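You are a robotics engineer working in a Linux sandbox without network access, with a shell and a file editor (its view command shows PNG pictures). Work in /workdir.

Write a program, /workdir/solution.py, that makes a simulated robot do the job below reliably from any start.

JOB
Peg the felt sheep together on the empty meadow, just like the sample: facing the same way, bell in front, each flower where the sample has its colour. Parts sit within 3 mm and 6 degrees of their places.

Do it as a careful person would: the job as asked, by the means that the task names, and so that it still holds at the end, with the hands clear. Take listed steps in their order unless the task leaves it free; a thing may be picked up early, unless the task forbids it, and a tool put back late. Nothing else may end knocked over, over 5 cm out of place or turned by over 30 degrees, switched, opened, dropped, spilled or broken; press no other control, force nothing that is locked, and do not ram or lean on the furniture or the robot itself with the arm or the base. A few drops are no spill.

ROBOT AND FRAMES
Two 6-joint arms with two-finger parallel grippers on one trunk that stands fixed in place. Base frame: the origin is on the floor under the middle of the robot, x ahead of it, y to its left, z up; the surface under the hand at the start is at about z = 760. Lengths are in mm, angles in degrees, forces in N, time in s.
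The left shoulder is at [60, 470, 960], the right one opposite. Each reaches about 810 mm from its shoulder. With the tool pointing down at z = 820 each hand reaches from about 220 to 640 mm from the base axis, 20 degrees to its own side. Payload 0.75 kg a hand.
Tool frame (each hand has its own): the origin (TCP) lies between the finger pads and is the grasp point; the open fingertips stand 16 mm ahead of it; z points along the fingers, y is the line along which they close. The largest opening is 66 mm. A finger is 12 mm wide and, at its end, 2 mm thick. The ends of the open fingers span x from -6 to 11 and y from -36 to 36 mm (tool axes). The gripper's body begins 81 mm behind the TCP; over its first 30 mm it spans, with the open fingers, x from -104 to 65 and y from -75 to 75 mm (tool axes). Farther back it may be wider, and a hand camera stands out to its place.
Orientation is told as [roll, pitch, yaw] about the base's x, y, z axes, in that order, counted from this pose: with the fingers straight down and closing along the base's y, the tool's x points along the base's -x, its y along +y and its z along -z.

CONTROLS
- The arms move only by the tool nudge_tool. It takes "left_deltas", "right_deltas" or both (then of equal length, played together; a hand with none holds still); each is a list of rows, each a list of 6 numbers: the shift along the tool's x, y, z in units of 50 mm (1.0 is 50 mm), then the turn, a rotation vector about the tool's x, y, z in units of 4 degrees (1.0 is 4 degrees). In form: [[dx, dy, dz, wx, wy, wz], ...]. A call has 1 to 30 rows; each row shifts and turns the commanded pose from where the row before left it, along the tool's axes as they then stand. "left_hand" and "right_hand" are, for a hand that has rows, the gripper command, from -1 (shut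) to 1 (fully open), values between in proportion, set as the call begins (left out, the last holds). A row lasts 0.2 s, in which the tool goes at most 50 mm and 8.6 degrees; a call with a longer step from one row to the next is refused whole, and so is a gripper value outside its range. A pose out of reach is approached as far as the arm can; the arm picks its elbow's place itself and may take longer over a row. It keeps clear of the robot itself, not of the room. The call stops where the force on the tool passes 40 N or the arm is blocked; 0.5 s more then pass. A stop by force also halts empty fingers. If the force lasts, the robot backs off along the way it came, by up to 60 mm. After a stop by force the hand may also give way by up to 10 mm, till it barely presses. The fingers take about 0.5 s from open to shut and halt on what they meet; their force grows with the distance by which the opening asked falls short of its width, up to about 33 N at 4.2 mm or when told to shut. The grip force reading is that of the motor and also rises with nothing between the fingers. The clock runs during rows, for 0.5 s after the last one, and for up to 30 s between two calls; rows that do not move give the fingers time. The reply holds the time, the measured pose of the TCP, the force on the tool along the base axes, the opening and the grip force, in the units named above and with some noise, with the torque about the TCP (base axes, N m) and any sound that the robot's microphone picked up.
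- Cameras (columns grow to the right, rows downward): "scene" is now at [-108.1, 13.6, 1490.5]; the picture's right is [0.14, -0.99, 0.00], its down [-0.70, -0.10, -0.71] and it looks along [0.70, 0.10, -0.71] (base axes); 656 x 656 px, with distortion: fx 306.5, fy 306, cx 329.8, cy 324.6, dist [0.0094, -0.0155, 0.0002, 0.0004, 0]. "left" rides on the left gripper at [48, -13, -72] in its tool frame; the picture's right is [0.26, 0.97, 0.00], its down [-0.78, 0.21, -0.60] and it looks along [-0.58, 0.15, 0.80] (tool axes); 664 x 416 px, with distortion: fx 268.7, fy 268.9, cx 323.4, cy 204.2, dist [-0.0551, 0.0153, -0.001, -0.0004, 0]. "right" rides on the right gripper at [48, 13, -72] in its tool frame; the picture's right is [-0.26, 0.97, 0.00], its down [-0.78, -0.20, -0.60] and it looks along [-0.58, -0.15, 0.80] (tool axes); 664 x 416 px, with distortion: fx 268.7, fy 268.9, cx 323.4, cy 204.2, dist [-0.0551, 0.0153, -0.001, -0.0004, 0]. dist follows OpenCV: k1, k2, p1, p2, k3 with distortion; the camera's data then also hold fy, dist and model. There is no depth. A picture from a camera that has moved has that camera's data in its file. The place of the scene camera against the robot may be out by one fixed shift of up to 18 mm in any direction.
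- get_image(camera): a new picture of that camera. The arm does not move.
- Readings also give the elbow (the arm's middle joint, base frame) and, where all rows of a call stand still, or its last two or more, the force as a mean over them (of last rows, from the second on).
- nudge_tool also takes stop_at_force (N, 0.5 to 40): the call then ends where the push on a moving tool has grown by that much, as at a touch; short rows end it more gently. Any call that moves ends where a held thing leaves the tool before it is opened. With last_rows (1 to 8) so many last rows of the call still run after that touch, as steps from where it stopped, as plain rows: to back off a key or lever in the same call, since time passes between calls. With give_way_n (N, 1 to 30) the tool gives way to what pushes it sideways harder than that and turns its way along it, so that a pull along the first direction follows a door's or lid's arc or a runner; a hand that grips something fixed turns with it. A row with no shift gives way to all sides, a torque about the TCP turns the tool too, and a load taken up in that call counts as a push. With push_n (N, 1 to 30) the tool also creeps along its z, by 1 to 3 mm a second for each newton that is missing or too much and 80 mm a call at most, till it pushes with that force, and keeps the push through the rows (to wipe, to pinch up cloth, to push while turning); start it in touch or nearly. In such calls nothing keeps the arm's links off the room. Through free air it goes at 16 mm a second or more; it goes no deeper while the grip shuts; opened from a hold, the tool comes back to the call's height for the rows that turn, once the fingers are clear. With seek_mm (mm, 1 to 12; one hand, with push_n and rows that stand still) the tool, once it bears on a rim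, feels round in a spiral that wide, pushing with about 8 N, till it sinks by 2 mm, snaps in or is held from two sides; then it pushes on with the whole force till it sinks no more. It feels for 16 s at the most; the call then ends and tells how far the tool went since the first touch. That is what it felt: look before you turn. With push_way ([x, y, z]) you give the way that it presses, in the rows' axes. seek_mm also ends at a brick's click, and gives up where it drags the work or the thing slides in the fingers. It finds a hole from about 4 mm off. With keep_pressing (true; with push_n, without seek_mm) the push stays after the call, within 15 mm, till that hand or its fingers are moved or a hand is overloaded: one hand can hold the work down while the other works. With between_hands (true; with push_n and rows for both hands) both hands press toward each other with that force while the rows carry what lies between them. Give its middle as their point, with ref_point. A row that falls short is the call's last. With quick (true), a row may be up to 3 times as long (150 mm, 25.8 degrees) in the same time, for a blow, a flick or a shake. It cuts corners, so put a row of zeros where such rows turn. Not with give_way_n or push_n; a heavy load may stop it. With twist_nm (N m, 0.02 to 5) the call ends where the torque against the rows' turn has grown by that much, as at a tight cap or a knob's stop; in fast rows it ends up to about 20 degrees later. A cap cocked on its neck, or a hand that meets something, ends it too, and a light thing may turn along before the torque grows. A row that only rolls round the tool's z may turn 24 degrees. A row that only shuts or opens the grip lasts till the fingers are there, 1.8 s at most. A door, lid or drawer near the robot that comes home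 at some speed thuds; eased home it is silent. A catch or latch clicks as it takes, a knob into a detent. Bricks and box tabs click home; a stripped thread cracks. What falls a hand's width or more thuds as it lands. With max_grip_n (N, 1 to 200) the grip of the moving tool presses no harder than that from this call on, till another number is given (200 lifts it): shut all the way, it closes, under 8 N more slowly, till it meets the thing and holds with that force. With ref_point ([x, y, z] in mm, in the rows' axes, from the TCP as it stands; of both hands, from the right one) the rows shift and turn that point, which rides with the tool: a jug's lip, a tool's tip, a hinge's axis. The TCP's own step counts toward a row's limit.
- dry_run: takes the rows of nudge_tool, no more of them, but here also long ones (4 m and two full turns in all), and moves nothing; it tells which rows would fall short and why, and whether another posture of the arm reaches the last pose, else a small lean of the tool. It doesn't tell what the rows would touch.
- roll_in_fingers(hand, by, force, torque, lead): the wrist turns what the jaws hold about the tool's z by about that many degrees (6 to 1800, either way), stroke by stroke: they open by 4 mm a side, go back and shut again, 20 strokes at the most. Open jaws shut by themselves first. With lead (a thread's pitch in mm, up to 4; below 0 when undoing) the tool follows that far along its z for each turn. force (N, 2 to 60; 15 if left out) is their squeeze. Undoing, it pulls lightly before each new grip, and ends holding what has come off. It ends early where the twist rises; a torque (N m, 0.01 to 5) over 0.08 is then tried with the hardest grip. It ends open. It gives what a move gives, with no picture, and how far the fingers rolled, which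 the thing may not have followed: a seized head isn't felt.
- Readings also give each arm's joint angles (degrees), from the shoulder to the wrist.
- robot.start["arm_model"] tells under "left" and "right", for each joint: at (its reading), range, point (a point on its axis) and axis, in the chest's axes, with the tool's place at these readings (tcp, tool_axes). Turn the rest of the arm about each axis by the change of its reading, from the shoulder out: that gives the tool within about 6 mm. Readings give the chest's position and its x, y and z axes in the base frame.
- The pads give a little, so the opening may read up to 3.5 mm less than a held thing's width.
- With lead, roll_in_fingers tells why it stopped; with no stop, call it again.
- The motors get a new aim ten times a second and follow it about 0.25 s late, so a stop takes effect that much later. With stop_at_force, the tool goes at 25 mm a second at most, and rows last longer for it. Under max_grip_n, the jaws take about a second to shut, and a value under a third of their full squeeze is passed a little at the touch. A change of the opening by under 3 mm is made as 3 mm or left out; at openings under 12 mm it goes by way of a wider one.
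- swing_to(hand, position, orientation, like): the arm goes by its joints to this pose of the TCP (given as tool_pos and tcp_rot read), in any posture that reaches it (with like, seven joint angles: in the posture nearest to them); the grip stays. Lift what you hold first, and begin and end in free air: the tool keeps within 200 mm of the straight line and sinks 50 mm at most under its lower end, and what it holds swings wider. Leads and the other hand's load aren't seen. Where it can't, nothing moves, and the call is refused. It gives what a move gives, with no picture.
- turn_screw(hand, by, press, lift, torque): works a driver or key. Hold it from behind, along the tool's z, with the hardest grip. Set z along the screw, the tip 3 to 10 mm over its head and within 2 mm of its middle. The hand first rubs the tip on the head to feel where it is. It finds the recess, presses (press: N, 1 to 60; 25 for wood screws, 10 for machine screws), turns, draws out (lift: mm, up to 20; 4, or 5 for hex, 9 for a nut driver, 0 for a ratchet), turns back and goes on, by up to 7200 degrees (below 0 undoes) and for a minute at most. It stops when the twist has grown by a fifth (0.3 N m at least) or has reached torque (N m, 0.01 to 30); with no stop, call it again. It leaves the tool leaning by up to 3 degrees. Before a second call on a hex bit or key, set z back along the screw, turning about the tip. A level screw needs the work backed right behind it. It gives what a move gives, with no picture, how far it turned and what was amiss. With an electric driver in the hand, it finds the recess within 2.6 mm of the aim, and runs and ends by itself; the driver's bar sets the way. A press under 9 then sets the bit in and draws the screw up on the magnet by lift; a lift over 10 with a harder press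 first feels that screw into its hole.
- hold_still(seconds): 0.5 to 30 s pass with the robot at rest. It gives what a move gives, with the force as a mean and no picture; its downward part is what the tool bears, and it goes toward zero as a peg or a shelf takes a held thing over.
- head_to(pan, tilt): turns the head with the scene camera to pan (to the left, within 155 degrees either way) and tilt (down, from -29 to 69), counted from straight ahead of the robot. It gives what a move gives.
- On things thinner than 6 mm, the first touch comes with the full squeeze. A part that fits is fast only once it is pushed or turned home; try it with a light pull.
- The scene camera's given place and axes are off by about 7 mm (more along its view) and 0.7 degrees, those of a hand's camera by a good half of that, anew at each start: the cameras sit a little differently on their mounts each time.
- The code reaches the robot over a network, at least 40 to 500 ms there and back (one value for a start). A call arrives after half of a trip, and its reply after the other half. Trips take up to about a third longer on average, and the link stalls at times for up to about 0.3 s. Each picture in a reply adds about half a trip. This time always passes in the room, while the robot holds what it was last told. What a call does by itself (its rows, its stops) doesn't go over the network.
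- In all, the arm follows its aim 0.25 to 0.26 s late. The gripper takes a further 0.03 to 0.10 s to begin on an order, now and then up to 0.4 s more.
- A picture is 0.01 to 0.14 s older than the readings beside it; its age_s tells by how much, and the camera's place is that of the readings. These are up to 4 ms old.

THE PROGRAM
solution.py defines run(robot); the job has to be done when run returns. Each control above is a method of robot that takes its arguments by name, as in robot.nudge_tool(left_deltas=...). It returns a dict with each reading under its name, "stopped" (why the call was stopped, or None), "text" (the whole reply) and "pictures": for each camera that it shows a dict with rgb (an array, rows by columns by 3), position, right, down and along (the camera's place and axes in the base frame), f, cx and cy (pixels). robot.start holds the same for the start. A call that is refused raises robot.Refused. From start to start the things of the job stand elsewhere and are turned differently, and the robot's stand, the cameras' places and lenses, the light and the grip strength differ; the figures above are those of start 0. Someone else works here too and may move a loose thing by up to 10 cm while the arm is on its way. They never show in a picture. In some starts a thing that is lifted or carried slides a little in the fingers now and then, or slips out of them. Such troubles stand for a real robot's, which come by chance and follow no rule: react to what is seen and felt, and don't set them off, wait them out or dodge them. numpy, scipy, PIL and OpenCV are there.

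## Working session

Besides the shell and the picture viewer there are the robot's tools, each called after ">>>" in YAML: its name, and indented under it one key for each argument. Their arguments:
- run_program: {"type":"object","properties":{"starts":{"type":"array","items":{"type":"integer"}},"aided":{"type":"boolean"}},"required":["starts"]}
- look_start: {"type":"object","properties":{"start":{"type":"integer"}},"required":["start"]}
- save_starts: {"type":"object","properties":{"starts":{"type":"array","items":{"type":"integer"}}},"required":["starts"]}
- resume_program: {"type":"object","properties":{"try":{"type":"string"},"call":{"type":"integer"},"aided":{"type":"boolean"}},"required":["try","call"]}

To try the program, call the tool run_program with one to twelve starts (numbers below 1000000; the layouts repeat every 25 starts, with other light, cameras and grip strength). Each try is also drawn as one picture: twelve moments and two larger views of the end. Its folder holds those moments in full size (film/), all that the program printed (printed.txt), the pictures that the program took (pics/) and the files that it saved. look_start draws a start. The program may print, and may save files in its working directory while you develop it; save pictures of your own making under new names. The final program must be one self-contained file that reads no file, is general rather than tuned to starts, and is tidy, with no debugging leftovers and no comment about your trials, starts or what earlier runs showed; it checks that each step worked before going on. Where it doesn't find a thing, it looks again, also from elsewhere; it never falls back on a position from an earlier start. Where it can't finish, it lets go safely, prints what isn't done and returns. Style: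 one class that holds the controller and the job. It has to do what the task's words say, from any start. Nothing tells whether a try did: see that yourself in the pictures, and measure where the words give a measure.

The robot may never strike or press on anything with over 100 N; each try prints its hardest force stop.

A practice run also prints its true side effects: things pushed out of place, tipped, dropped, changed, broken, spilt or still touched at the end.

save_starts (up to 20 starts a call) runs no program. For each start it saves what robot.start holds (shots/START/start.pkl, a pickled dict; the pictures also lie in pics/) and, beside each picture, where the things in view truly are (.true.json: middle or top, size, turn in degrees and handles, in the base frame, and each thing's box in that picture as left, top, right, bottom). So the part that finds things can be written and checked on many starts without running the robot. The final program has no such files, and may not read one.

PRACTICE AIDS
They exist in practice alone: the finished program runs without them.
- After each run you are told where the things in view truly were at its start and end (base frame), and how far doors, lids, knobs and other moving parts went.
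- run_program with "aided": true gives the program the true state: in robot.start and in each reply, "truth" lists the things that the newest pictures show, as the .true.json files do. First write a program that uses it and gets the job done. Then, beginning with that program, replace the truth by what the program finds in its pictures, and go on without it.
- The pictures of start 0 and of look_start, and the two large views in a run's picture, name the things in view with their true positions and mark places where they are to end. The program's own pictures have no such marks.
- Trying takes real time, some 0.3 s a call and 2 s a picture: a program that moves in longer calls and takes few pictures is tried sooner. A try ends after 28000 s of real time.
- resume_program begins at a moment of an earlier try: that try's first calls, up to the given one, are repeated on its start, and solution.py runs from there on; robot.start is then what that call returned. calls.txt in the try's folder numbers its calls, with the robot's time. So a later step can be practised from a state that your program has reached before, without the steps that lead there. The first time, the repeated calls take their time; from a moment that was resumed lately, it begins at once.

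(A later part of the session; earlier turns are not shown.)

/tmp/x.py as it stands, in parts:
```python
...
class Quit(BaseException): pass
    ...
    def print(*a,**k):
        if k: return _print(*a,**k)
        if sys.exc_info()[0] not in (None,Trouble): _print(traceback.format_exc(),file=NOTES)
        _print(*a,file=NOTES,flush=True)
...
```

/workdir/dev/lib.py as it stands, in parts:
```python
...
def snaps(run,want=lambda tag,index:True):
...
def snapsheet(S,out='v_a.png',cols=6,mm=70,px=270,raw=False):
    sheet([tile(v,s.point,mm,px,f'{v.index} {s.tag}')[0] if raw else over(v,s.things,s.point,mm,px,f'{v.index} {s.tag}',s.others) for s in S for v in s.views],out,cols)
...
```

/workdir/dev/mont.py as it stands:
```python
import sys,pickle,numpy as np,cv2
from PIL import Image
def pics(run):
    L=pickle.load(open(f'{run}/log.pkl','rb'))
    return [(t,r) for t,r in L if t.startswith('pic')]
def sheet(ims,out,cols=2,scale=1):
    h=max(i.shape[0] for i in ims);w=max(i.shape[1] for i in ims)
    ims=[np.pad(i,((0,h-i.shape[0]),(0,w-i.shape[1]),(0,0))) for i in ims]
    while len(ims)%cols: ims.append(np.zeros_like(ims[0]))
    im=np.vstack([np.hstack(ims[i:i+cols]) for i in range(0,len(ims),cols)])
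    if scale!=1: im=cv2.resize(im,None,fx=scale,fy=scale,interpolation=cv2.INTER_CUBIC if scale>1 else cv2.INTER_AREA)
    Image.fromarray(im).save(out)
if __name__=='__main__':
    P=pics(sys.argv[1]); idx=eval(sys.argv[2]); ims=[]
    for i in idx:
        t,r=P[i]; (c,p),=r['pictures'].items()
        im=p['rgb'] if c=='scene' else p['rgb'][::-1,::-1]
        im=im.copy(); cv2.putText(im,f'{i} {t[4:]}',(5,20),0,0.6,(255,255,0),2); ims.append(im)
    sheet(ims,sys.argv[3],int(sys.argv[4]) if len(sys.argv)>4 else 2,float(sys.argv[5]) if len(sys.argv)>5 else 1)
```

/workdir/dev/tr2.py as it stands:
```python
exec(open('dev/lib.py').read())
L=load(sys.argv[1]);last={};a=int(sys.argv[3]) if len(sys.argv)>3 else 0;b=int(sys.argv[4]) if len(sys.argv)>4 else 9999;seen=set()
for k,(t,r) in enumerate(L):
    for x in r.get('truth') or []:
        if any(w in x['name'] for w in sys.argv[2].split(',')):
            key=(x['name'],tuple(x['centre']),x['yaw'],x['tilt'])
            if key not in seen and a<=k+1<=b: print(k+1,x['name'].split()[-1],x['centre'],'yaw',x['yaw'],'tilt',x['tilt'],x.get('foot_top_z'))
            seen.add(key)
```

```bash
cd /workdir && grep -H "DONE tuft" runs/02[5-9]_*/notes.txt runs/03*/notes.txt | awk '$NF<0.7'; grep -H "again tuft" runs/0*/notes.txt | cut -c1-200 | tail -50
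```

```text
runs/026_start9/notes.txt:  DONE tuft [2.5 1. ] m 0.69
runs/031_start62/notes.txt:  DONE tuft [1.1 0.1] m 0.44
runs/031_start70/notes.txt:  DONE tuft [3.3 0. ] m 0.37
runs/027_start37/notes.txt:  again tuft r 0.58 upset True tilt 87 [ 1.4  2.9  0.   1.1  1.  -0. ] true [([638.0, 25.0, 774.0], -115.0, 0), ([384.0, -178.0, 770.0], -44.0, 90)]
runs/027_start48/notes.txt:  again tuft r 0.35 upset True tilt 70 [ -4.3 -18.9  -1.3  -0.4   4.3 -39.4] true [([601.0, 180.0, 774.0], -119.0, 0), ([397.0, -117.0, 774.0], 84.0, 0)]
runs/027_start48/notes.txt:  again tuft r 0.54 upset True tilt 70 [ 2.4 -1.9 -0.  -0.7 -1.2  1. ] true [([564.0, 150.0, 768.0], 156.0, 67), ([397.0, -117.0, 774.0], 84.0, 0)]
runs/027_start48/notes.txt:  again tuft r 0.56 upset True tilt 63 [-1.1 -1.9 -0.  -0.3 -0.2  0.6] true [([564.0, 150.0, 768.0], 156.0, 67), ([397.0, -117.0, 774.0], 84.0, 0)]
runs/031_start57/notes.txt:  again tuft r 0.50 upset False tilt 1 [  2.9 -29.   -3.7 -51.5 -60.6  69.8] true [([254.0, 153.0, 774.0], 124.0, 0), ([367.0, 158.0, 770.0], 152.0, 90)]
runs/031_start57/notes.txt:  again tuft r 0.60 upset True tilt 84 [-0.5 -1.3  0.5 -0.9  1.1  1.8] true [([254.0, 153.0, 774.0], 124.0, 0), ([367.0, 158.0, 770.0], 152.0, 90)]
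runs/031_start57/notes.txt:  again tuft r 0.60 upset True tilt 84 [ 0.7 -0.6  0.1  0.9  2.3  0.5] true [([430.0, -68.0, 856.0], 95.0, 0), ([367.0, 158.0, 770.0], 152.0, 90)]
runs/031_start61/notes.txt:  again tuft r 0.48 upset True tilt 65 [-13.   26.9  -3.4  -7.3  13.8  94.7] true [([512.0, -195.0, 774.0], 19.0, 142), ([438.0, -158.0, 774.0], 179.0, 0)]
runs/031_start61/notes.txt:  again tuft r 0.58 upset False tilt 2 [ -12.9   15.5   -2.9   72.1  -44.  -100.8] true [([417.0, -93.0, 774.0], -121.0, 141), ([438.0, -158.0, 774.0], 179.0, 0)]
runs/031_start70/notes.txt:  again tuft r 0.46 upset True tilt 70 [-20.3  19.3   3.   25.3  66.9 -35.5] true [([306.0, -72.0, 769.0], 163.0, 77), ([596.0, -79.0, 856.0], -111.0, 0)]
```

```bash
cd /workdir && awk '/SEAT tuft 9/{f=1} /SEAT collar/{f=0} f' runs/031_start54/notes.txt | cut -c1-200; python3 dev/tr2.py 031_start54 tuft 400 520
```

```text
[t1002 c422] SEAT tuft 9 try 1
[t1002 c422]  pick tuft left lean 45/45 w 19.4 cost 2.9  [589. 181. 760.]
  spot r 0.55 m 0.93 n 73 [ 3.6  1.9 -0.3  0.8 -1.1 -0.2]
  spot r 0.52 m 0.94 n 88 [0.6 0.  0.2 0.  0.  0.1]
   edge [-0.1 -0.2 -0.8] dz -3.0 F [-0.2, 0.2, -0.8]
[t1028 c431]   grip 18.6 6.4 F [0.2, -0.8, 0.2] q [ 40.  50.  77. -62.  42. 103.]
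[t1029 c432]   grip 18.0 18.1 F [0.0, -0.7, 0.6] q [ 40.  50.  77. -62.  42. 103.]
  hold [-0.7  0.2 -0.6 -0.8  0.7  0.7] 18.0
  onward 2.8 False
[t1062 c443]   meas w 0.78 m 0.87 n 113 seat [ 1.3  1.6  1.5 -1.3 -0.6 -0.3] hand [ 1.8 -0.4 -1.5  1.1  2.6  0.1] rel [ 1.8 -4.3  5.4 -3.3  3.  74.5]
[t1076 c449]   meas w 0.79 m 0.74 n 159 seat [ 0.4 -0.1 -0.4  0.  -0.1  0. ] hand [-0.2 -0.1  0.3 -0.1  1.  -0.1] rel [-0.3 -0.6  5.2 -0.9  0.8 75.3] apart 55
   edge [-1.  -0.2  0.7] dz 0.0 F [-1.6, 1.4, -0.7]
   PRESS tuft [1. 5.] [-0.   0.4 -5.5] F [0.8, -0.3, -0.4] sag [-0.2 -1.7 -0.1 -0.1 -0.5  0.3]
[t1083 c453]   meas w 0.71 m 0.77 n 89 seat [0.4 0.3 0.1 0.2 0.1 1.1] hand [ 1.6  0.2 -0.3  0.9 -1.3 -0.3] rel [ 0.2 -1.4 -6.4 -0.2 -0.4 73.3]
   PRESS tuft [ 1.2 11.5] [  0.4   0.5 -10.9] F [-0.3, 0.3, -0.4] sag [-0.2 -1.7 -0.1 -0.1 -0.5  0.3]
[t1088 c456]   meas w 0.46 m 0.69 n 83 seat [-0.   1.4 -4.3  0.6 -0.9 -1.1] hand [ 1.1  0.3  1.1  1.3 -1.7 -1.3] rel [ 0.6  2.3 -7.3 -0.7 -1.6 74.3]
   PRESS tuft [ 1.2 13.5] [ 2.2 -2.2 -7.7] F [0.8, -0.6, 2.1] sag [-0.2 -1.7 -0.1 -0.1 -0.5  0.3]
[t1092 c459]   meas w 0.52 m 0.67 n 77 seat [ 2.4 -0.9 -0.2 -0.4  0.4  0.7] hand [ 1.1  0.4  1.6  0.1 -1.  -0.3] rel [ 0.6  0.7 -7.9  0.2  0.8 73.9]
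   PRESS tuft [ 1.2 15.5] [ 2.4 -3.  -8.3] F [2.5, -4.2, 3.3] sag [-0.2 -1.7 -0.1 -0.1 -0.5  0.3]
[t1097 c462]   meas w 0.48 m 0.68 n 77 seat [ 0.  -1.4  0.7  1.2  1.3 -0.6] hand [ 1.7  0.3  0.9 -0.7 -2.2  0.7] rel [-0.6  2.1 -8.8  4.3 -0.1 73.9]
   SINK [ 1.   5.  11.5] [ 1.9 -0.8 -8.9] True
[t1108 c468]   meas w 0.80 m 0.99 n 58 seat [-1.5  0.3  2.6  0.2 -0.6  1.7] rel [ 1.5 -1.  -0.6 -0.   0.  74.2]
  DONE tuft [1.2 0. ] m 0.99
431 tuft [593.0, 177.0, 775.0] yaw 89.0 tilt 1 [760.0, 789.0]
432 tuft [593.0, 178.0, 775.0] yaw 89.0 tilt 1 [760.0, 789.0]
433 tuft [593.0, 179.0, 787.0] yaw 89.0 tilt 1 [772.0, 802.0]
434 tuft [593.0, 178.0, 802.0] yaw 89.0 tilt 1 [787.0, 817.0]
437 tuft [594.0, 178.0, 803.0] yaw 89.0 tilt 1 [788.0, 817.0]
438 tuft [535.0, -67.0, 889.0] yaw 34.0 tilt 2 [874.0, 904.0]
439 tuft [535.0, -65.0, 873.0] yaw 34.0 tilt 2 [858.0, 888.0]
444 tuft [538.0, -64.0, 871.0] yaw 35.0 tilt 2 [856.0, 886.0]
446 tuft [538.0, -65.0, 873.0] yaw 35.0 tilt 2 [858.0, 888.0]
450 tuft [538.0, -66.0, 870.0] yaw 35.0 tilt 2 [856.0, 885.0]
451 tuft [539.0, -66.0, 862.0] yaw 34.0 tilt 2 [848.0, 877.0]
452 tuft [539.0, -66.0, 863.0] yaw 34.0 tilt 2 [848.0, 877.0]
454 tuft [540.0, -66.0, 858.0] yaw 34.0 tilt 2 [843.0, 873.0]
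455 tuft [540.0, -67.0, 858.0] yaw 34.0 tilt 2 [843.0, 873.0]
457 tuft [541.0, -66.0, 857.0] yaw 34.0 tilt 2 [842.0, 872.0]
460 tuft [542.0, -68.0, 857.0] yaw 33.0 tilt 3 [842.0, 872.0]
463 tuft [538.0, -67.0, 856.0] yaw 35.0 tilt 8 [840.0, 872.0]
500 tuft [540.0, -65.0, 858.0] yaw 35.0 tilt 7 [842.0, 874.0]
503 tuft [539.0, -66.0, 856.0] yaw 34.0 tilt 8 [840.0, 872.0]
```

```bash
cd /workdir && python3 - <<'E'
exec(open('dev/lib.py').read())
S=snaps('031_start54',lambda t,i:'tuft' in t and ('meas' in t or 'left' in t))
print([(s.tag,[v.index for v in s.views]) for s in S])
snapsheet(S[2:7],'v_a.png',cols=4,mm=150,px=380)
E
```

```text
[('meas tuft', [166, 167]), ('meas tuft', [169, 170, 168]), ('meas tuft', [171, 172]), ('meas tuft', [173, 174]), ('meas tuft', [175, 176]), ('meas tuft', [177, 178]), ('left tuft', [179, 180]), ('meas tuft', [254, 255]), ('meas tuft', [257, 258, 256]), ('meas tuft', [259, 260]), ('meas tuft', [261, 262]), ('left tuft', [263, 264])]
```

View /workdir/v_a.png

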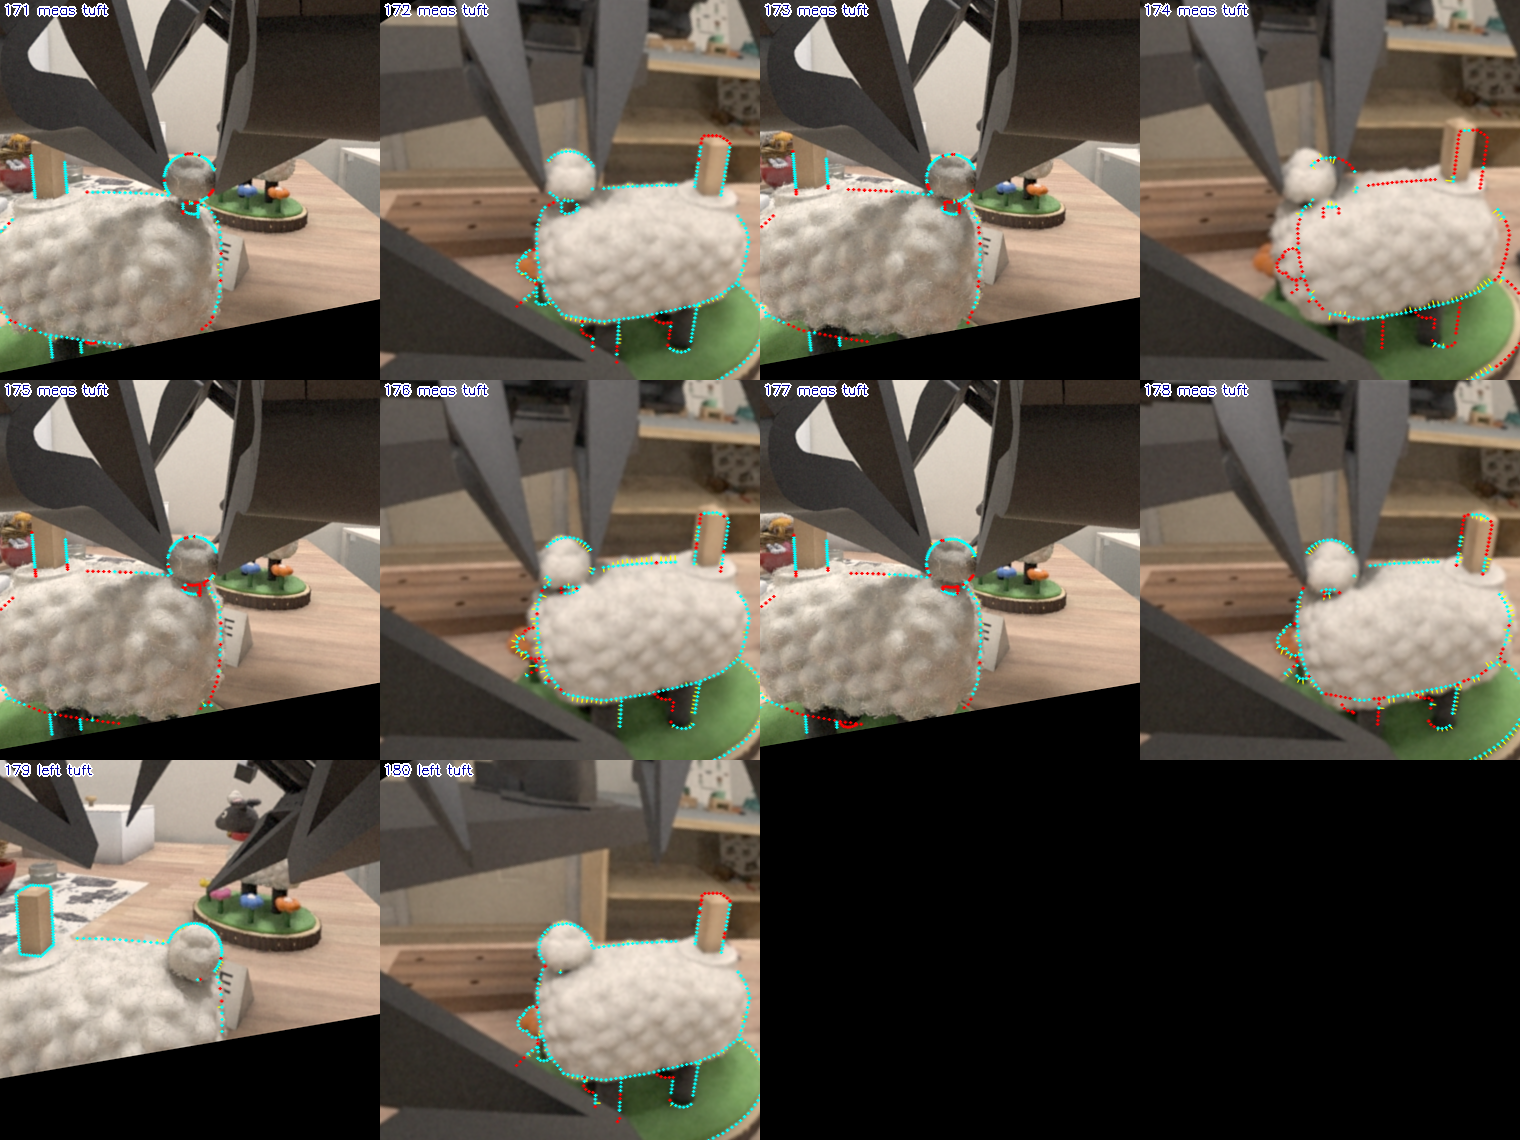

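```bash
cd /workdir && grep -n "SEAT\|TROUBLE\|STOCK\|INSPECT\|again\|detours\|pick \|DONE" runs/031_start68/notes.txt | cut -c1-230 | sed -n 8,70p; ls runs/031_start68 runs/031_start68/film
```

```text
45:[t307 c122] SEAT yellow 2 try 1
46:[t307 c122]  pick yellow left lean 25/26 w 22.0 cost 0.5  [ 298. -112.  764.]
62:  DONE yellow [0.4 2.3] m 0.91
63:[t395 c160] SEAT pink 3 try 1
64:[t395 c160]  pick pink left lean 10/12 w 22.0 cost 0.2  [297. -71. 764.]
82:  DONE pink [0.3 0.9] m 0.97
83:[t496 c201] SEAT leg 4 try 1
84:[t496 c201]  pick leg left lean 25/23 w 11.0 cost 0.5  [336.  49. 764.]
92:TROUBLE the leg part slipped out of the fingers @ advance put_down insert travel follow drive
93:the leg part slipped out of the fingers; looking again
95:[t607 c239]  INSPECT body 0.49 False [ 445. -135.  761.]
96:  again body r 0.64 upset False tilt 1 [ 0.9 -0.6 -0.2  1.  -1.9 -1.5] true [([449.0, -135.0, 796.0], -90.0, 0)]
97:[t619 c241]  INSPECT leg 0.66 True [503.  13. 785.]
98:  again leg r 0.72 upset True tilt 89 [-2.1 -0.1  0.   0.3  1.8 -0.1] true [([302.0, 49.0, 792.0], -90.0, 0), ([515.0, 39.0, 785.0], 165.0, 90), ([302.0, 11.0, 792.0], -90.0, 0), ([342.0, 10.0, 792.0], -90.0, 0)]
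99:[t641 c246]  INSPECT ear 0.57 True [253.  90. 780.]
100:  again ear r 0.57 upset True tilt 177 [-0.3 -3.8 -0.5  2.1 -0.6  1.3] true [([390.0, 31.0, 764.0], -167.0, 31), ([264.0, 100.0, 770.0], 153.0, 180)]
101:[t647 c248] STOCK ####........... [('leg', np.float64(0.47)), ('tuft', np.float64(0.46))] missing []
102:[t647 c248] SEAT leg 4 try 2
103:[t647 c248]  pick leg left lean 25/24 w 11.0 cost 0.5  [296.  49. 766.]
124:  DONE leg [0.4 0.4] m 0.89
125:[t768 c302] SEAT leg 5 try 1
126:[t768 c302]  pick leg left lean 15/14 w 11.0 cost 0.3  [295.  10. 765.]
147:  DONE leg [0.8 1.5] m 0.88
148:[t888 c353] SEAT leg 6 try 1
149:[t888 c353]  pick leg left lean 15/14 w 11.0 cost 0.2  [336.  10. 765.]
165:  DONE leg [0.1 1.4] m 0.88
166:[t966 c389] SEAT leg 7 try 1
167:  detours 181 best 3.7 in 19s
168:[t966 c389]  pick leg left lean 90/21 w 56.0 cost 12.4 rest [501.  13. 786.]
170:  again leg r 0.80 upset True tilt 93 [ 30.3  52.1   3.2  -5.5  -2.4 139.3] true [([501.0, 25.0, 794.0], -26.0, 0), ([514.0, 48.0, 785.0], -56.0, 90), ([479.0, 31.0, 794.0], -178.0, 0), ([509.0, 63.0, 794.0], -68.0, 0)]
172:[t998 c393] SEAT leg 7 try 2
173:TROUBLE no leg part is in reach @ _run_module_as_main _run_code <module> advance
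174:no leg part is in reach; looking again
176:[t1057 c412]  INSPECT body 0.5 False [ 445. -135.  761.]
177:  again body r 0.63 upset False tilt 1 [ 1.1 -0.  -0.   0.9 -1.1 -1.8] true [([449.0, -135.0, 796.0], -90.0, 0)]
178:[t1064 c414]  INSPECT ear 0.61 True [252.  89. 780.]
179:  again ear r 0.54 upset True tilt 178 [ 0.1 -2.6 -0.1  1.   0.   0.9] true [([390.0, 31.0, 764.0], -167.0, 31), ([264.0, 100.0, 770.0], 153.0, 180)]
180:[t1083 c419]  INSPECT leg 0.69 True [531.  65. 786.]
181:  again leg r 0.75 upset True tilt 91 [ 0.4 -0.2  0.2  0.1 -0.2 -0.2] true [([501.0, 25.0, 794.0], -26.0, 0), ([514.0, 48.0, 785.0], -56.0, 90), ([479.0, 31.0, 794.0], -178.0, 0), ([509.0, 63.0, 794.0], -68.0, 0)]
182:[t1090 c421] STOCK #######........ [('tuft', np.float64(0.49))] missing []
183:[t1090 c421] SEAT leg 7 try 5
184:TROUBLE no leg part is in reach @ _run_module_as_main _run_code <module> advance
185:no leg part is in reach; looking again
187:[t1148 c440]  INSPECT body 0.51 False [ 446. -136.  761.]
188:  again body r 0.64 upset False tilt 1 [-1.   0.1 -0.1  1.1 -0.7 -1.1] true [([449.0, -135.0, 796.0], -90.0, 0)]
189:[t1155 c442]  INSPECT ear 0.61 True [252.  88. 780.]
190:  again ear r 0.56 upset True tilt 178 [ 0.5 -2.4  0.  -0.1  0.2  1.9] true [([390.0, 31.0, 764.0], -167.0, 31), ([264.0, 100.0, 770.0], 153.0, 180)]
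191:[t1175 c447]  INSPECT leg 0.67 True [532.  65. 786.]
192:  again leg r 0.74 upset True tilt 90 [-0.7 -0.3  0.3 -0.4 -0.7 -0.1] true [([501.0, 25.0, 794.0], -26.0, 0), ([514.0, 48.0, 785.0], -56.0, 90), ([479.0, 31.0, 794.0], -178.0, 0), ([509.0, 63.0, 794.0], -68.0, 0)]
193:[t1181 c449] STOCK #######........ [('tuft', np.float64(0.49))] missing []
194:[t1181 c449] SEAT leg 7 try 8
195:TROUBLE no leg part is in reach @ _run_module_as_main _run_code <module> advance
196:no leg part is in reach; looking again
198:[t1239 c468]  INSPECT ear 0.49 False [381.  46. 763.]
199:  again ear r 0.59 upset False tilt 33 [-2.  -1.   0.4  1.  -0.1  1.3] true [([390.0, 31.0, 764.0], -167.0, 31), ([264.0, 100.0, 770.0], 153.0, 180)]
200:[t1261 c473]  INSPECT body 0.49 False [ 446. -137.  761.]
201:  again body r 0.66 upset False tilt 1 [-2.9  2.   0.   0.5  1.  -0.8] true [([449.0, -135.0, 796.0], -90.0, 0)]
202:[t1279 c478]  INSPECT ear 0.63 True [252.  88. 780.]
203:  again ear r 0.57 upset True tilt 178 [ 1.  -1.5  0.  -0.1  0.1  2.1] true [([390.0, 31.0, 764.0], -167.0, 31), ([264.0, 100.0, 770.0], 153.0, 180)]
204:[t1296 c483]  INSPECT leg 0.68 True [532.  65. 785.]
205:  again leg r 0.75 upset True tilt 90 [-0.  -0.4 -0.   1.   0.5 -0.2] true [([501.0, 25.0, 794.0], -26.0, 0), ([514.0, 48.0, 785.0], -56.0, 90), ([479.0, 31.0, 794.0], -178.0, 0), ([509.0, 63.0, 794.0], -68.0, 0)]
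206:[t1303 c485] STOCK #######........ [('tuft', np.float64(0.49))] missing []
208:[t1360 c504]  INSPECT ear 0.5 False [380.  46. 763.]
runs/031_start68:
calls.txt
extra.pkl
film
film.png
log.pkl
notes.txt
pics
printed.txt
solution.py
states.pkl

runs/031_start68/film:
00_0s.png
01_35s.png
02_80s.png
03_147s.png
04_216s.png
05_318s.png
06_454s.png
07_637s.png
08_894s.png
09_1056s.png
10_1238s.png
11_1433s.png
```

```bash
cd /workdir && python3 dev/tr2.py 031_start68 leg 200 400 | awk '$NF!="" && ($7>30 || $8>30 || 1)' | grep -v "tilt [0-3] " | head -30; python3 - <<'E'
exec(open('dev/lib.py').read())
S=snaps('031_start68',lambda t,i:'again leg' in t)
snapsheet(S[:3],'v_a.png',cols=3,mm=170,px=480)
E
```

```text
215 leg [515.0, 39.0, 785.0] yaw 165.0 tilt 90 [777.0, 793.0]
263 leg [516.0, 39.0, 786.0] yaw 165.0 tilt 89 [777.0, 794.0]
264 leg [515.0, 39.0, 785.0] yaw 164.0 tilt 90 [778.0, 793.0]
268 leg [514.0, 38.0, 788.0] yaw 170.0 tilt 81 [776.0, 800.0]
269 leg [515.0, 38.0, 789.0] yaw 172.0 tilt 79 [776.0, 802.0]
270 leg [514.0, 40.0, 793.0] yaw -165.0 tilt 66 [775.0, 811.0]
271 leg [514.0, 39.0, 793.0] yaw -162.0 tilt 67 [775.0, 810.0]
272 leg [515.0, 39.0, 795.0] yaw -151.0 tilt 61 [775.0, 815.0]
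273 leg [515.0, 39.0, 795.0] yaw -150.0 tilt 60 [776.0, 815.0]
274 leg [515.0, 39.0, 796.0] yaw -150.0 tilt 59 [776.0, 815.0]
276 leg [512.0, 40.0, 797.0] yaw -92.0 tilt 49 [773.0, 821.0]
277 leg [513.0, 48.0, 785.0] yaw -42.0 tilt 90 [777.0, 793.0]
278 leg [513.0, 49.0, 785.0] yaw -43.0 tilt 90 [778.0, 793.0]
280 leg [513.0, 48.0, 785.0] yaw -43.0 tilt 90 [778.0, 793.0]
284 leg [511.0, 51.0, 785.0] yaw -51.0 tilt 90 [777.0, 793.0]
285 leg [511.0, 51.0, 785.0] yaw -52.0 tilt 90 [778.0, 793.0]
290 leg [511.0, 52.0, 785.0] yaw -56.0 tilt 90 [779.0, 792.0]
291 leg [511.0, 51.0, 785.0] yaw -56.0 tilt 90 [779.0, 792.0]
294 leg [512.0, 51.0, 785.0] yaw -56.0 tilt 90 [779.0, 792.0]
342 leg [512.0, 49.0, 785.0] yaw -56.0 tilt 90 [779.0, 792.0]
345 leg [513.0, 49.0, 785.0] yaw -55.0 tilt 90 [779.0, 792.0]
378 leg [512.0, 50.0, 785.0] yaw -55.0 tilt 90 [779.0, 792.0]
381 leg [514.0, 48.0, 785.0] yaw -56.0 tilt 90 [779.0, 792.0]
```

View /workdir/v_a.png

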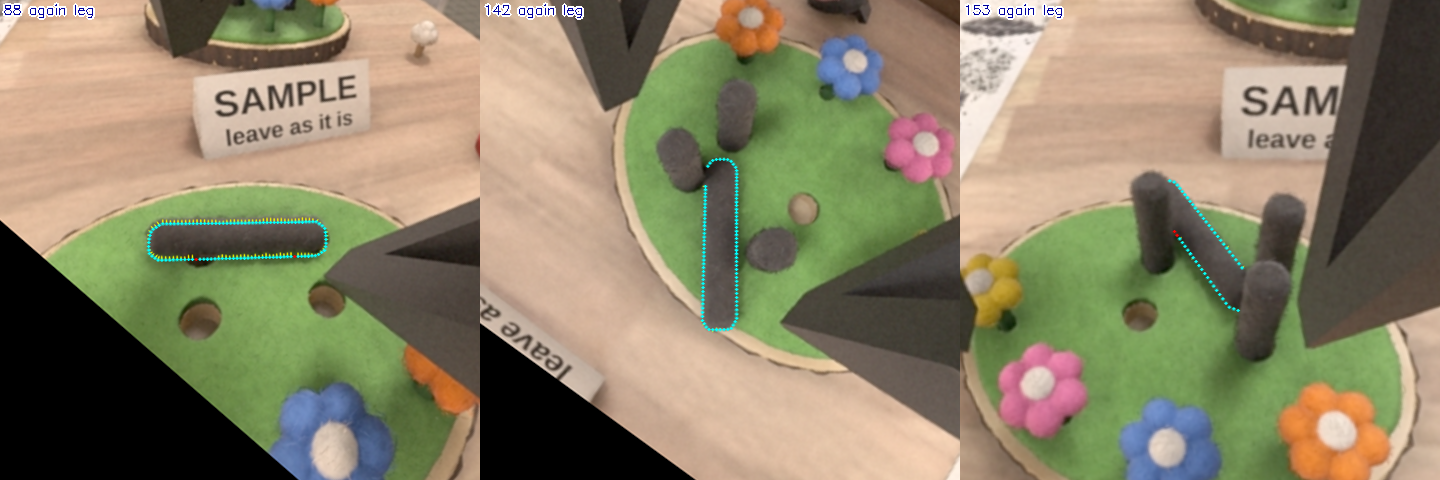

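```bash
cd /workdir && awk '/SEAT ear/{f=1} f' runs/031_start61/notes.txt | grep -v "^   edge\|PRESS\|INSPECT\|looking again\|LETGO" | cut -c1-175 | head -150
```

```text
[t2246 c898] SEAT ear 12 try 1
  detours 480 best 9.0 in 21s
[t2246 c898]  pick ear left lean 60/34 w 15.6 cost 10.8 rest [659. 173. 763.]
  spot r 0.51 m 0.89 n 68 [-1.   0.7  0.7  1.3 -0.7 -0. ]
  spot r 0.52 m 0.91 n 78 [-1.4 -0.1 -1.2  0.5  0.2  0.4]
[t2293 c911]   grip 14.8 6.7 F [1.5, -1.3, -0.6] q [26. 62. 48.  1. 36. 21.]
[t2294 c912]   grip 14.4 19.4 F [-1.2, -0.3, 1.3] q [26. 62. 48.  1. 36. 21.]
  hold [-0.8 -0.1  0.1 -2.5  1.6  1.6] 14.4
  onward 9.5 (array([ 348., -112.,  763.,  -28.,   27., -128.]), False)
  again ear r 0.47 upset False tilt 30 [ 1.5 -1.4 -0.6 -2.7  0.6 -5.9] true [([600.0, -90.0, 764.0], -116.0, 31), ([364.0, -123.0, 764.0], -134.0, 31)]
[t2330 c926] SEAT ear 12 try 2
[t2330 c926]  pick ear right lean 60/35 w 15.6 cost 6.5  [ 349. -113.  762.]
  spot r 0.42 m 0.69 n 73 [ 0.4  3.7  2.   0.6 -1.4  1. ]
  spot r 0.44 m 0.73 n 78 [-0.   0.1 -0.4  0.7  0.1  0.9]
[t2364 c937]   grip 14.6 7.6 F [0.4, 1.4, 0.0] q [ 61.  49.  74. -31.  77. 113.]
[t2365 c938]   grip 14.0 16.7 F [1.2, 2.3, 0.2] q [ 61.  49.  75. -31.  77. 113.]
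  hold [-0.6 -0.2 -0.3 -7.8  0.7  7.4] 14.0
  onward 7.6 False
[t2391 c947]   meas w 0.85 m 0.68 n 100 seat [ 1.  -0.2  2.4 -0.3 -0.1  0. ] hand [-1.5  1.7 -0.2  2.2 -4.6 16.1] rel [ -4.6   2.4   9.1   5.2  12.2 -10.5]
[t2412 c954]   meas w 0.86 m 0.57 n 105 seat [-0.6 -0.4 -0.1  0.1  0.7  0.3] hand [ 1.4 -0.2 -0.3 -5.7  8.7  4.9] rel [-0.4 -1.3  8.1 -8.1  6.1  2.1] apart 68
TROUBLE the ear part sits badly in the fingers @ _run_code <module> advance put_down insert
  hold [  0.4  -0.8  -1.5 -13.1  -2.9   5.2] 11.6
  detours 480 best 9.8 in 20s
  again ear r 0.51 upset True tilt 70 [ 2.6 -1.8  0.7 60.4  0.8  2.5] true [([600.0, -90.0, 764.0], -116.0, 31), ([499.0, -96.0, 766.0], -66.0, 71)]
  again ear r 0.52 upset True tilt 69 [-0.4  0.3  0.1 -0.9  1.  -0.8] true [([600.0, -90.0, 764.0], -116.0, 31), ([499.0, -96.0, 766.0], -66.0, 71)]
  again ear r 0.58 upset True tilt 72 [-0.1  1.   0.9 -0.3  3.   1.9] true [([600.0, -90.0, 764.0], -116.0, 31), ([499.0, -96.0, 766.0], -66.0, 71)]
[t2548 c991] STOCK ############... [('tuft', np.float64(0.45))] missing []
  sway 1.9 [-1.  -1.2  0.1  0.5  0.3 -0.7] true [([620.0, 33.0, 846.0], -46.0, 0)] [([605.0, 29.0, 770.0], -45.0, 0)]
[t2548 c991] SEAT ear 12 try 3
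  detours 1056 best 10.6 in 35s
  detours 480 best 11.1 in 21s
[t2548 c991]  pick ear right lean 72/2 w 31.3 cost 13.6 rest [481. -93. 764.]
  spot r 0.53 m 0.95 n 71 [-0.1 -0.1  0.3  0.3 -0.8 -1. ]
  spot r 0.58 m 0.97 n 88 [ 0.3 -0.   0.6 -0.  -0.  -0.6]
[t2598 c1000]   grip 31.0 8.3 F [0.7, -0.4, -0.6] q [ 41.  55.  55.  -2.  67. 126.]
  hold [-1.5 -0.3 -1.3  4.5 -5.2 -1.1] 31.0
  onward 12.3 (array([ 370., -132.,  763.,  -57.,   57.,   76.]), False)
  again ear r 0.48 upset True tilt 74 [ 0.5  0.5  0.1 -0.5  0.2  0.5] true [([600.0, -90.0, 764.0], -116.0, 31), ([360.0, -126.0, 766.0], 80.0, 71)]
  again ear r 0.46 upset True tilt 73 [-0.6 -0.7  0.5  0.1 -2.  -0.6] true [([600.0, -90.0, 764.0], -116.0, 31), ([360.0, -126.0, 766.0], 80.0, 71)]
[t2629 c1014] SEAT ear 12 try 4
[t2629 c1014]  pick ear left lean 45/28 w 29.0 cost 5.3  [ 370. -133.  764.]
  spot r 0.53 m 0.74 n 102 [ 0.  -2.   2.6  0.  -1.5  1.7]
  spot r 0.52 m 0.72 n 128 [-0.1  0.4  0.7  0.1 -0.1 -0.2]
[t2661 c1026]   grip 28.8 7.4 F [-0.1, -0.8, 0.0] q [ 61.  58.  55.  13.  39. 146.]
  hold [-1.  -0.7  0.6 -0.9 -2.7  0.8] 28.8
  onward 3.6 False
[t2688 c1036]   meas w 0.93 m 0.84 n 131 seat [-0.3 -0.7  0.1 -0.4  0.1  0.6] hand [ 0.1  0.2 -0.1  1.2  2.4 -1.2] rel [ 1.7 -0.9 11.5 -1.6  2.2 -0.4]
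[t2702 c1042]   meas w 0.90 m 0.81 n 145 seat [-0.   0.4 -0.4 -0.1 -0.1  0.5] hand [-0.3 -0.3  0.3 -0.6  2.5  1.3] rel [ 0.4 -2.1  4.6  1.3  2.8 -1.3] apart 63
[t2708 c1046]   meas w 0.86 m 0.85 n 80 seat [-0.7 -0.4  0.6 -0.5  0.3 -2.3] hand [-0.4  0.1  1.4  0.   4.4 -0.3] rel [ 1.3  0.4 -4.7  2.1  7.7  1.3]
   SINK [1.  5.  5.7] [ 1.1 -0.7 -4.7] True
TROUBLE the ear part is not seen where it should be @ advance put_down insert measure
  again ear r 0.67 upset True tilt 72 [ 0.5 -0.3  1.  -3.4  2.5  1.4] true [([600.0, -90.0, 764.0], -116.0, 31), ([691.0, 78.0, 766.0], -36.0, 72)]
[t2816 c1078] STOCK ############... [('tuft', np.float64(0.47))] missing []
  sway 2.9 [-0.9 -1.5  0.   0.8  0.  -2.2] true [([620.0, 33.0, 846.0], -46.0, 0)] [([605.0, 29.0, 770.0], -45.0, 0)]
[t2816 c1078] SEAT ear 12 try 5
  detours 480 best 12.8 in 20s
[t2816 c1078]  pick ear right lean 52/29 w 31.3 cost 16.8 rest [583. -81. 762.]
  spot r 0.59 m 0.75 n 109 [-0.8 -0.5  1.7  0.3  0.5  1.2]
  spot r 0.52 m 0.79 n 93 [ 0.7  1.1 -1.  -0.2  0.4 -0.8]
[t2864 c1090]   grip 31.2 7.2 F [-2.0, -1.2, 1.1] q [ 33.  60.  50.  12.  44. -27.]
  hold [-1.7  0.1 -0.2  7.9  6.4 -5.7] 31.2
  onward 15.1 (array([480., -93., 763., -32.,  12., -85.]), False)
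  again ear r 0.57 upset False tilt 29 [ 0.2 -1.7 -0.7  3.4 -1.1  0. ] true [([498.0, -94.0, 764.0], -86.0, 28), ([691.0, 78.0, 766.0], -36.0, 72)]
[t2898 c1103] SEAT ear 12 try 6
[t2898 c1103]  pick ear right lean 65/42 w 16.3 cost 7.5  [480. -95. 762.]
  spot r 0.65 m 0.86 n 83 [ 0.1  1.8  1.1  1.7 -0.1 -1.8]
  spot r 0.69 m 0.91 n 110 [-0.1  0.4  1.2  1.3  0.1  0.5]
[t2923 c1113]   grip 14.8 6.4 F [0.7, 0.4, 0.4] q [ 54.  52.  73. -51.  53. -92.]
[t2924 c1114]   grip 14.2 21.0 F [-1.1, -0.1, -0.4] q [ 54.  52.  73. -51.  53. -91.]
  hold [-1.2  0.4  0.1 -7.8  0.7 -7.1] 14.2
  onward 5.1 False
[t2948 c1123]   meas w 0.85 m 0.90 n 141 seat [ 1.6  1.1 -0.2 -0.6 -0.9 -0.6] hand [-1.5 -0.6  1.6 -3.3  0.8 -1.9] rel [ 3.2  0.5 10.   0.3 -3.4 -1.8]
[t2969 c1131]   meas w 0.83 m 0.90 n 157 seat [0.  0.1 0.  0.  0.  0.1] hand [-0.7 -0.4  0.8 -0.5 -1.4 -1. ] rel [ 3.2  0.8  7.4 -1.2 -0.7 -1.2] apart 63
[t2975 c1135]   meas w 0.76 m 0.92 n 93 seat [-1.3  0.7  0.2 -0.5 -0.2 -0.3] hand [ 0.5  0.2 -0.3 -0.1  0.9  0.5] rel [ 2.3  1.4 -3.5 -0.5  4.4 -3.1]
[t2979 c1138]   meas w 0.82 m 0.91 n 91 seat [-0.6  0.7 -0.4  0.1 -0.5  1.3] hand [ 0.5  0.3 -0.5 -1.  -3.7 -0.8] rel [ 2.1  0.9 -2.8 -5.8  7.3 -5.7]
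[t2983 c1141]   meas w 0.82 m 0.88 n 90 seat [-1.  -1.   0.6  0.2 -0.  -0.2] hand [  0.7   0.3  -0.6  -2.7 -11.   -3.1] rel [  2.2   1.3  -3.4 -14.    8.7  -6.7]
   SINK [1. 5. 9.] [ 2.5 -0.8 -3.3] False
TROUBLE the ear part sits badly in the fingers @ advance put_down insert tool seating
  hold [ 0.   0.1 -0.2  0.5 -0.8 -0.4] 14.0
  detours 480 best 9.9 in 18s
   STOPPED 1148 stopped in row 13 (right hand): the held thing left the tool; the commanded pose is now the measured one
TROUBLE the ear part slipped out of the fingers @ review let_go put_away put_down lay travel follow drive
  again ear r 0.66 upset True tilt 73 [ 0.3 -0.4  0.8 -2.5  1.6  0.8] true [([497.0, -64.0, 770.0], 129.0, 133), ([691.0, 78.0, 766.0], -36.0, 72)]
  again ear r 0.58 upset True tilt 142 [-0.4  1.8 -0.3  0.5 -2.2 -3.3] true [([497.0, -64.0, 770.0], 129.0, 133), ([691.0, 78.0, 766.0], -36.0, 72)]
[t3162 c1184] STOCK ############... [('tuft', np.float64(0.46))] missing []
  sway 1.3 [-0.3 -0.7  0.1  0.9  0.  -1. ] true [([620.0, 33.0, 846.0], -45.0, 0)] [([605.0, 29.0, 770.0], -45.0, 0)]
[t3162 c1184] SEAT ear 12 try 7
  detours 1056 best 14.9 in 37s
[t3162 c1184]  pick ear right lean 115/30 w 29.0 cost 21.5 rest [481. -66. 776.]
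  spot r 0.60 m 0.81 n 80 [-0.6  0.7 -0.5  0.8 -0.9 -1.5]
  spot r 0.65 m 0.90 n 93 [-0.7  0.6 -0.  -2.7  2.   3.6]
[t3213 c1195]   grip 29.2 7.4 F [-3.9, -2.9, 5.7] q [  34.   64.   43.   28.   74. -109.]
  hold [-1.4  0.4 -0.5 -0.4  2.9 -3.3] 29.0
  onward 16.4 (array([ 375., -126.,  763.,  -75.,   43.,  101.]), False)
  again ear r 0.39 upset True tilt 73 [ 1.4 -2.2 -0.1 -0.9  1.2  0.6] true [([364.0, -129.0, 766.0], 110.0, 71), ([691.0, 78.0, 766.0], -36.0, 72)]
  again ear r 0.56 upset True tilt 73 [ 0.8  0.4  0.6  1.8 -2.9  0.3] true [([364.0, -129.0, 766.0], 110.0, 71), ([691.0, 78.0, 766.0], -36.0, 72)]
[t3252 c1210] SEAT ear 12 try 8
[t3252 c1210]  pick ear left lean 45/28 w 29.0 cost 6.3  [ 377. -128.  764.]
  spot r 0.71 m 0.96 n 106 [-0.4 -2.7  1.8  1.  -0.6  0.9]
  spot r 0.73 m 0.97 n 130 [-0.7  1.1  0.7  0.2  0.2  0.4]
[t3289 c1224]   grip 28.8 5.7 F [1.5, -3.5, 0.1] q [ 66.  63.  43. -11.  48.  16.]
  hold [-0.9 -0.  -0.7 -5.1  0.8  1.5] 28.8
  detours 1056 best 15.9 in 37s
  onward 17.8 (array([481., -28., 763., -92.,  25., 124.]), False)
  again ear r 0.60 upset True tilt 73 [ 2.8 -2.8  0.7  2.4 -1.3 -0.6] true [([472.0, -37.0, 766.0], 137.0, 71), ([691.0, 78.0, 766.0], -36.0, 72)]
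  again ear r 0.50 upset True tilt 73 [ 0.9  2.6  0.3  0.6 -0.8 -0.7] true [([472.0, -37.0, 766.0], 137.0, 71), ([691.0, 78.0, 766.0], -36.0, 72)]
[t3361 c1240] SEAT ear 12 try 9
[t3361 c1240]  pick ear left lean 50/24 w 29.0 cost 6.6  [484. -28. 765.]
  spot r 0.61 m 0.88 n 109 [-0.7 -3.   0.2 -0.8  0.7  0.6]
  spot r 0.57 m 0.84 n 129 [-0.7  1.1  0.2  0.1  0.1  0.1]
[t3403 c1254]   grip 28.0 8.3 F [1.5, -2.6, 0.4] q [ 56.  65.  38. -14.  58.  33.]
  hold [ 0.2  0.   0.2  7.9 -8.  -3.5] 28.0
  detours 1056 best 16.9 in 37s
  onward 20.5 (array([475., -42., 763., -57.,  57.,  76.]), False)
  again ear r 0.61 upset True tilt 82 [ 6.4 -6.6  0.9 -8.7  7.7 -0.1] true [([473.0, -40.0, 767.0], 130.0, 81), ([691.0, 78.0, 766.0], -36.0, 72)]
  again ear r 0.49 upset True tilt 82 [ 0.5  2.   0.1 -0.2 -0.4 -0.8] true [([473.0, -40.0, 767.0], 130.0, 81), ([691.0, 78.0, 766.0], -36.0, 72)]
[t3478 c1270] SEAT ear 12 try 10
[t3478 c1270]  pick ear left lean 45/38 w 29.0 cost 9.7  [482. -47. 764.]
  spot r 0.73 m 0.94 n 116 [-0.9 -1.8  1.5  0.5  0.3  0.9]
  spot r 0.79 m 0.99 n 136 [-0.1  1.2  0.5  0.3 -0.1  0.2]
[t3525 c1286]   grip 0.0 21.1 F [-3.4, 2.2, 0.4] q [ 42.  69.  32.  32.  63. -59.]
TROUBLE the fingers missed the ear part @ _run_code <module> advance pick take
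TROUBLE the left arm was stopped: out of reach @ _run_code <module> review overview travel follow drive
  again ear r 0.67 upset True tilt 73 [-0.1 -0.1  1.1 -3.7  3.4  1.7] true [([474.0, -55.0, 766.0], 58.0, 72), ([691.0, 78.0, 766.0], -36.0, 72)]
  again ear r 0.56 upset True tilt 170 [-12.6  -8.7  17.   84.  -75.6   7.7] true [([474.0, -55.0, 766.0], 58.0, 72), ([691.0, 78.0, 766.0], -36.0, 72)]
[t3663 c1319] STOCK ############... [('tuft', np.float64(0.5))] missing []
  sway 1.6 [-0.7 -1.1  0.2  0.8 -0.  -0.6] true [([620.0, 33.0, 846.0], -45.0, 0)] [([605.0, 29.0, 770.0], -45.0, 0)]
[t3663 c1319] SEAT ear 13 try 1
  detours 1056 best 7.8 in 36s
[t3663 c1319]  pick ear right lean 135/38 w 15.6 cost 22.3 rest [474. -64. 781.]
  spot r 0.23 m 0.38 n 61 [ 2.6  0.5 -0.8  2.  -0.6 -8.3]
  again ear r 0.44 upset True tilt 81 [ 13.   10.6 -13.7 -80.9  67.7 -13.4] true [([474.0, -55.0, 766.0], 58.0, 72), ([691.0, 78.0, 766.0], -36.0, 72)]
  moved
[t3698 c1321] SEAT ear 13 try 2
  detours 1056 best 7.8 in 36s
[t3698 c1321]  pick ear right lean 75/9 w 29.0 cost 11.4 rest [487. -53. 767.]
  spot r 0.49 m 0.79 n 100 [ 0.4  0.4 -3.3  1.3  5.8 -0.9]
  spot r 0.44 m 0.80 n 125 [ 0.3  0.3 -0.2 -0.1  1.1  0.1]
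[t3746 c1329]   grip 28.8 5.6 F [1.9, 2.7, -0.9] q [46. 61. 44. -4. 74. -3.]
  hold [ 1.  -0.5 -0.7  6.4  5.6  1.1] 28.8
  onward 9.9 (array([ 350., -132.,  764.,  -57.,  -57.,  -76.]), False)
  again ear r 0.55 upset True tilt 73 [0.2 1.3 0.4 0.4 2.1 0.4] true [([365.0, -125.0, 766.0], -82.0, 72), ([691.0, 78.0, 766.0], -36.0, 72)]
  again ear r 0.60 upset True tilt 72 [-0.   0.3  0.1  0.1  0.6 -0.4] true [([365.0, -125.0, 766.0], -82.0, 72), ([691.0, 78.0, 766.0], -36.0, 72)]
QUIT
END 3776.0 3972.4240283966064
```

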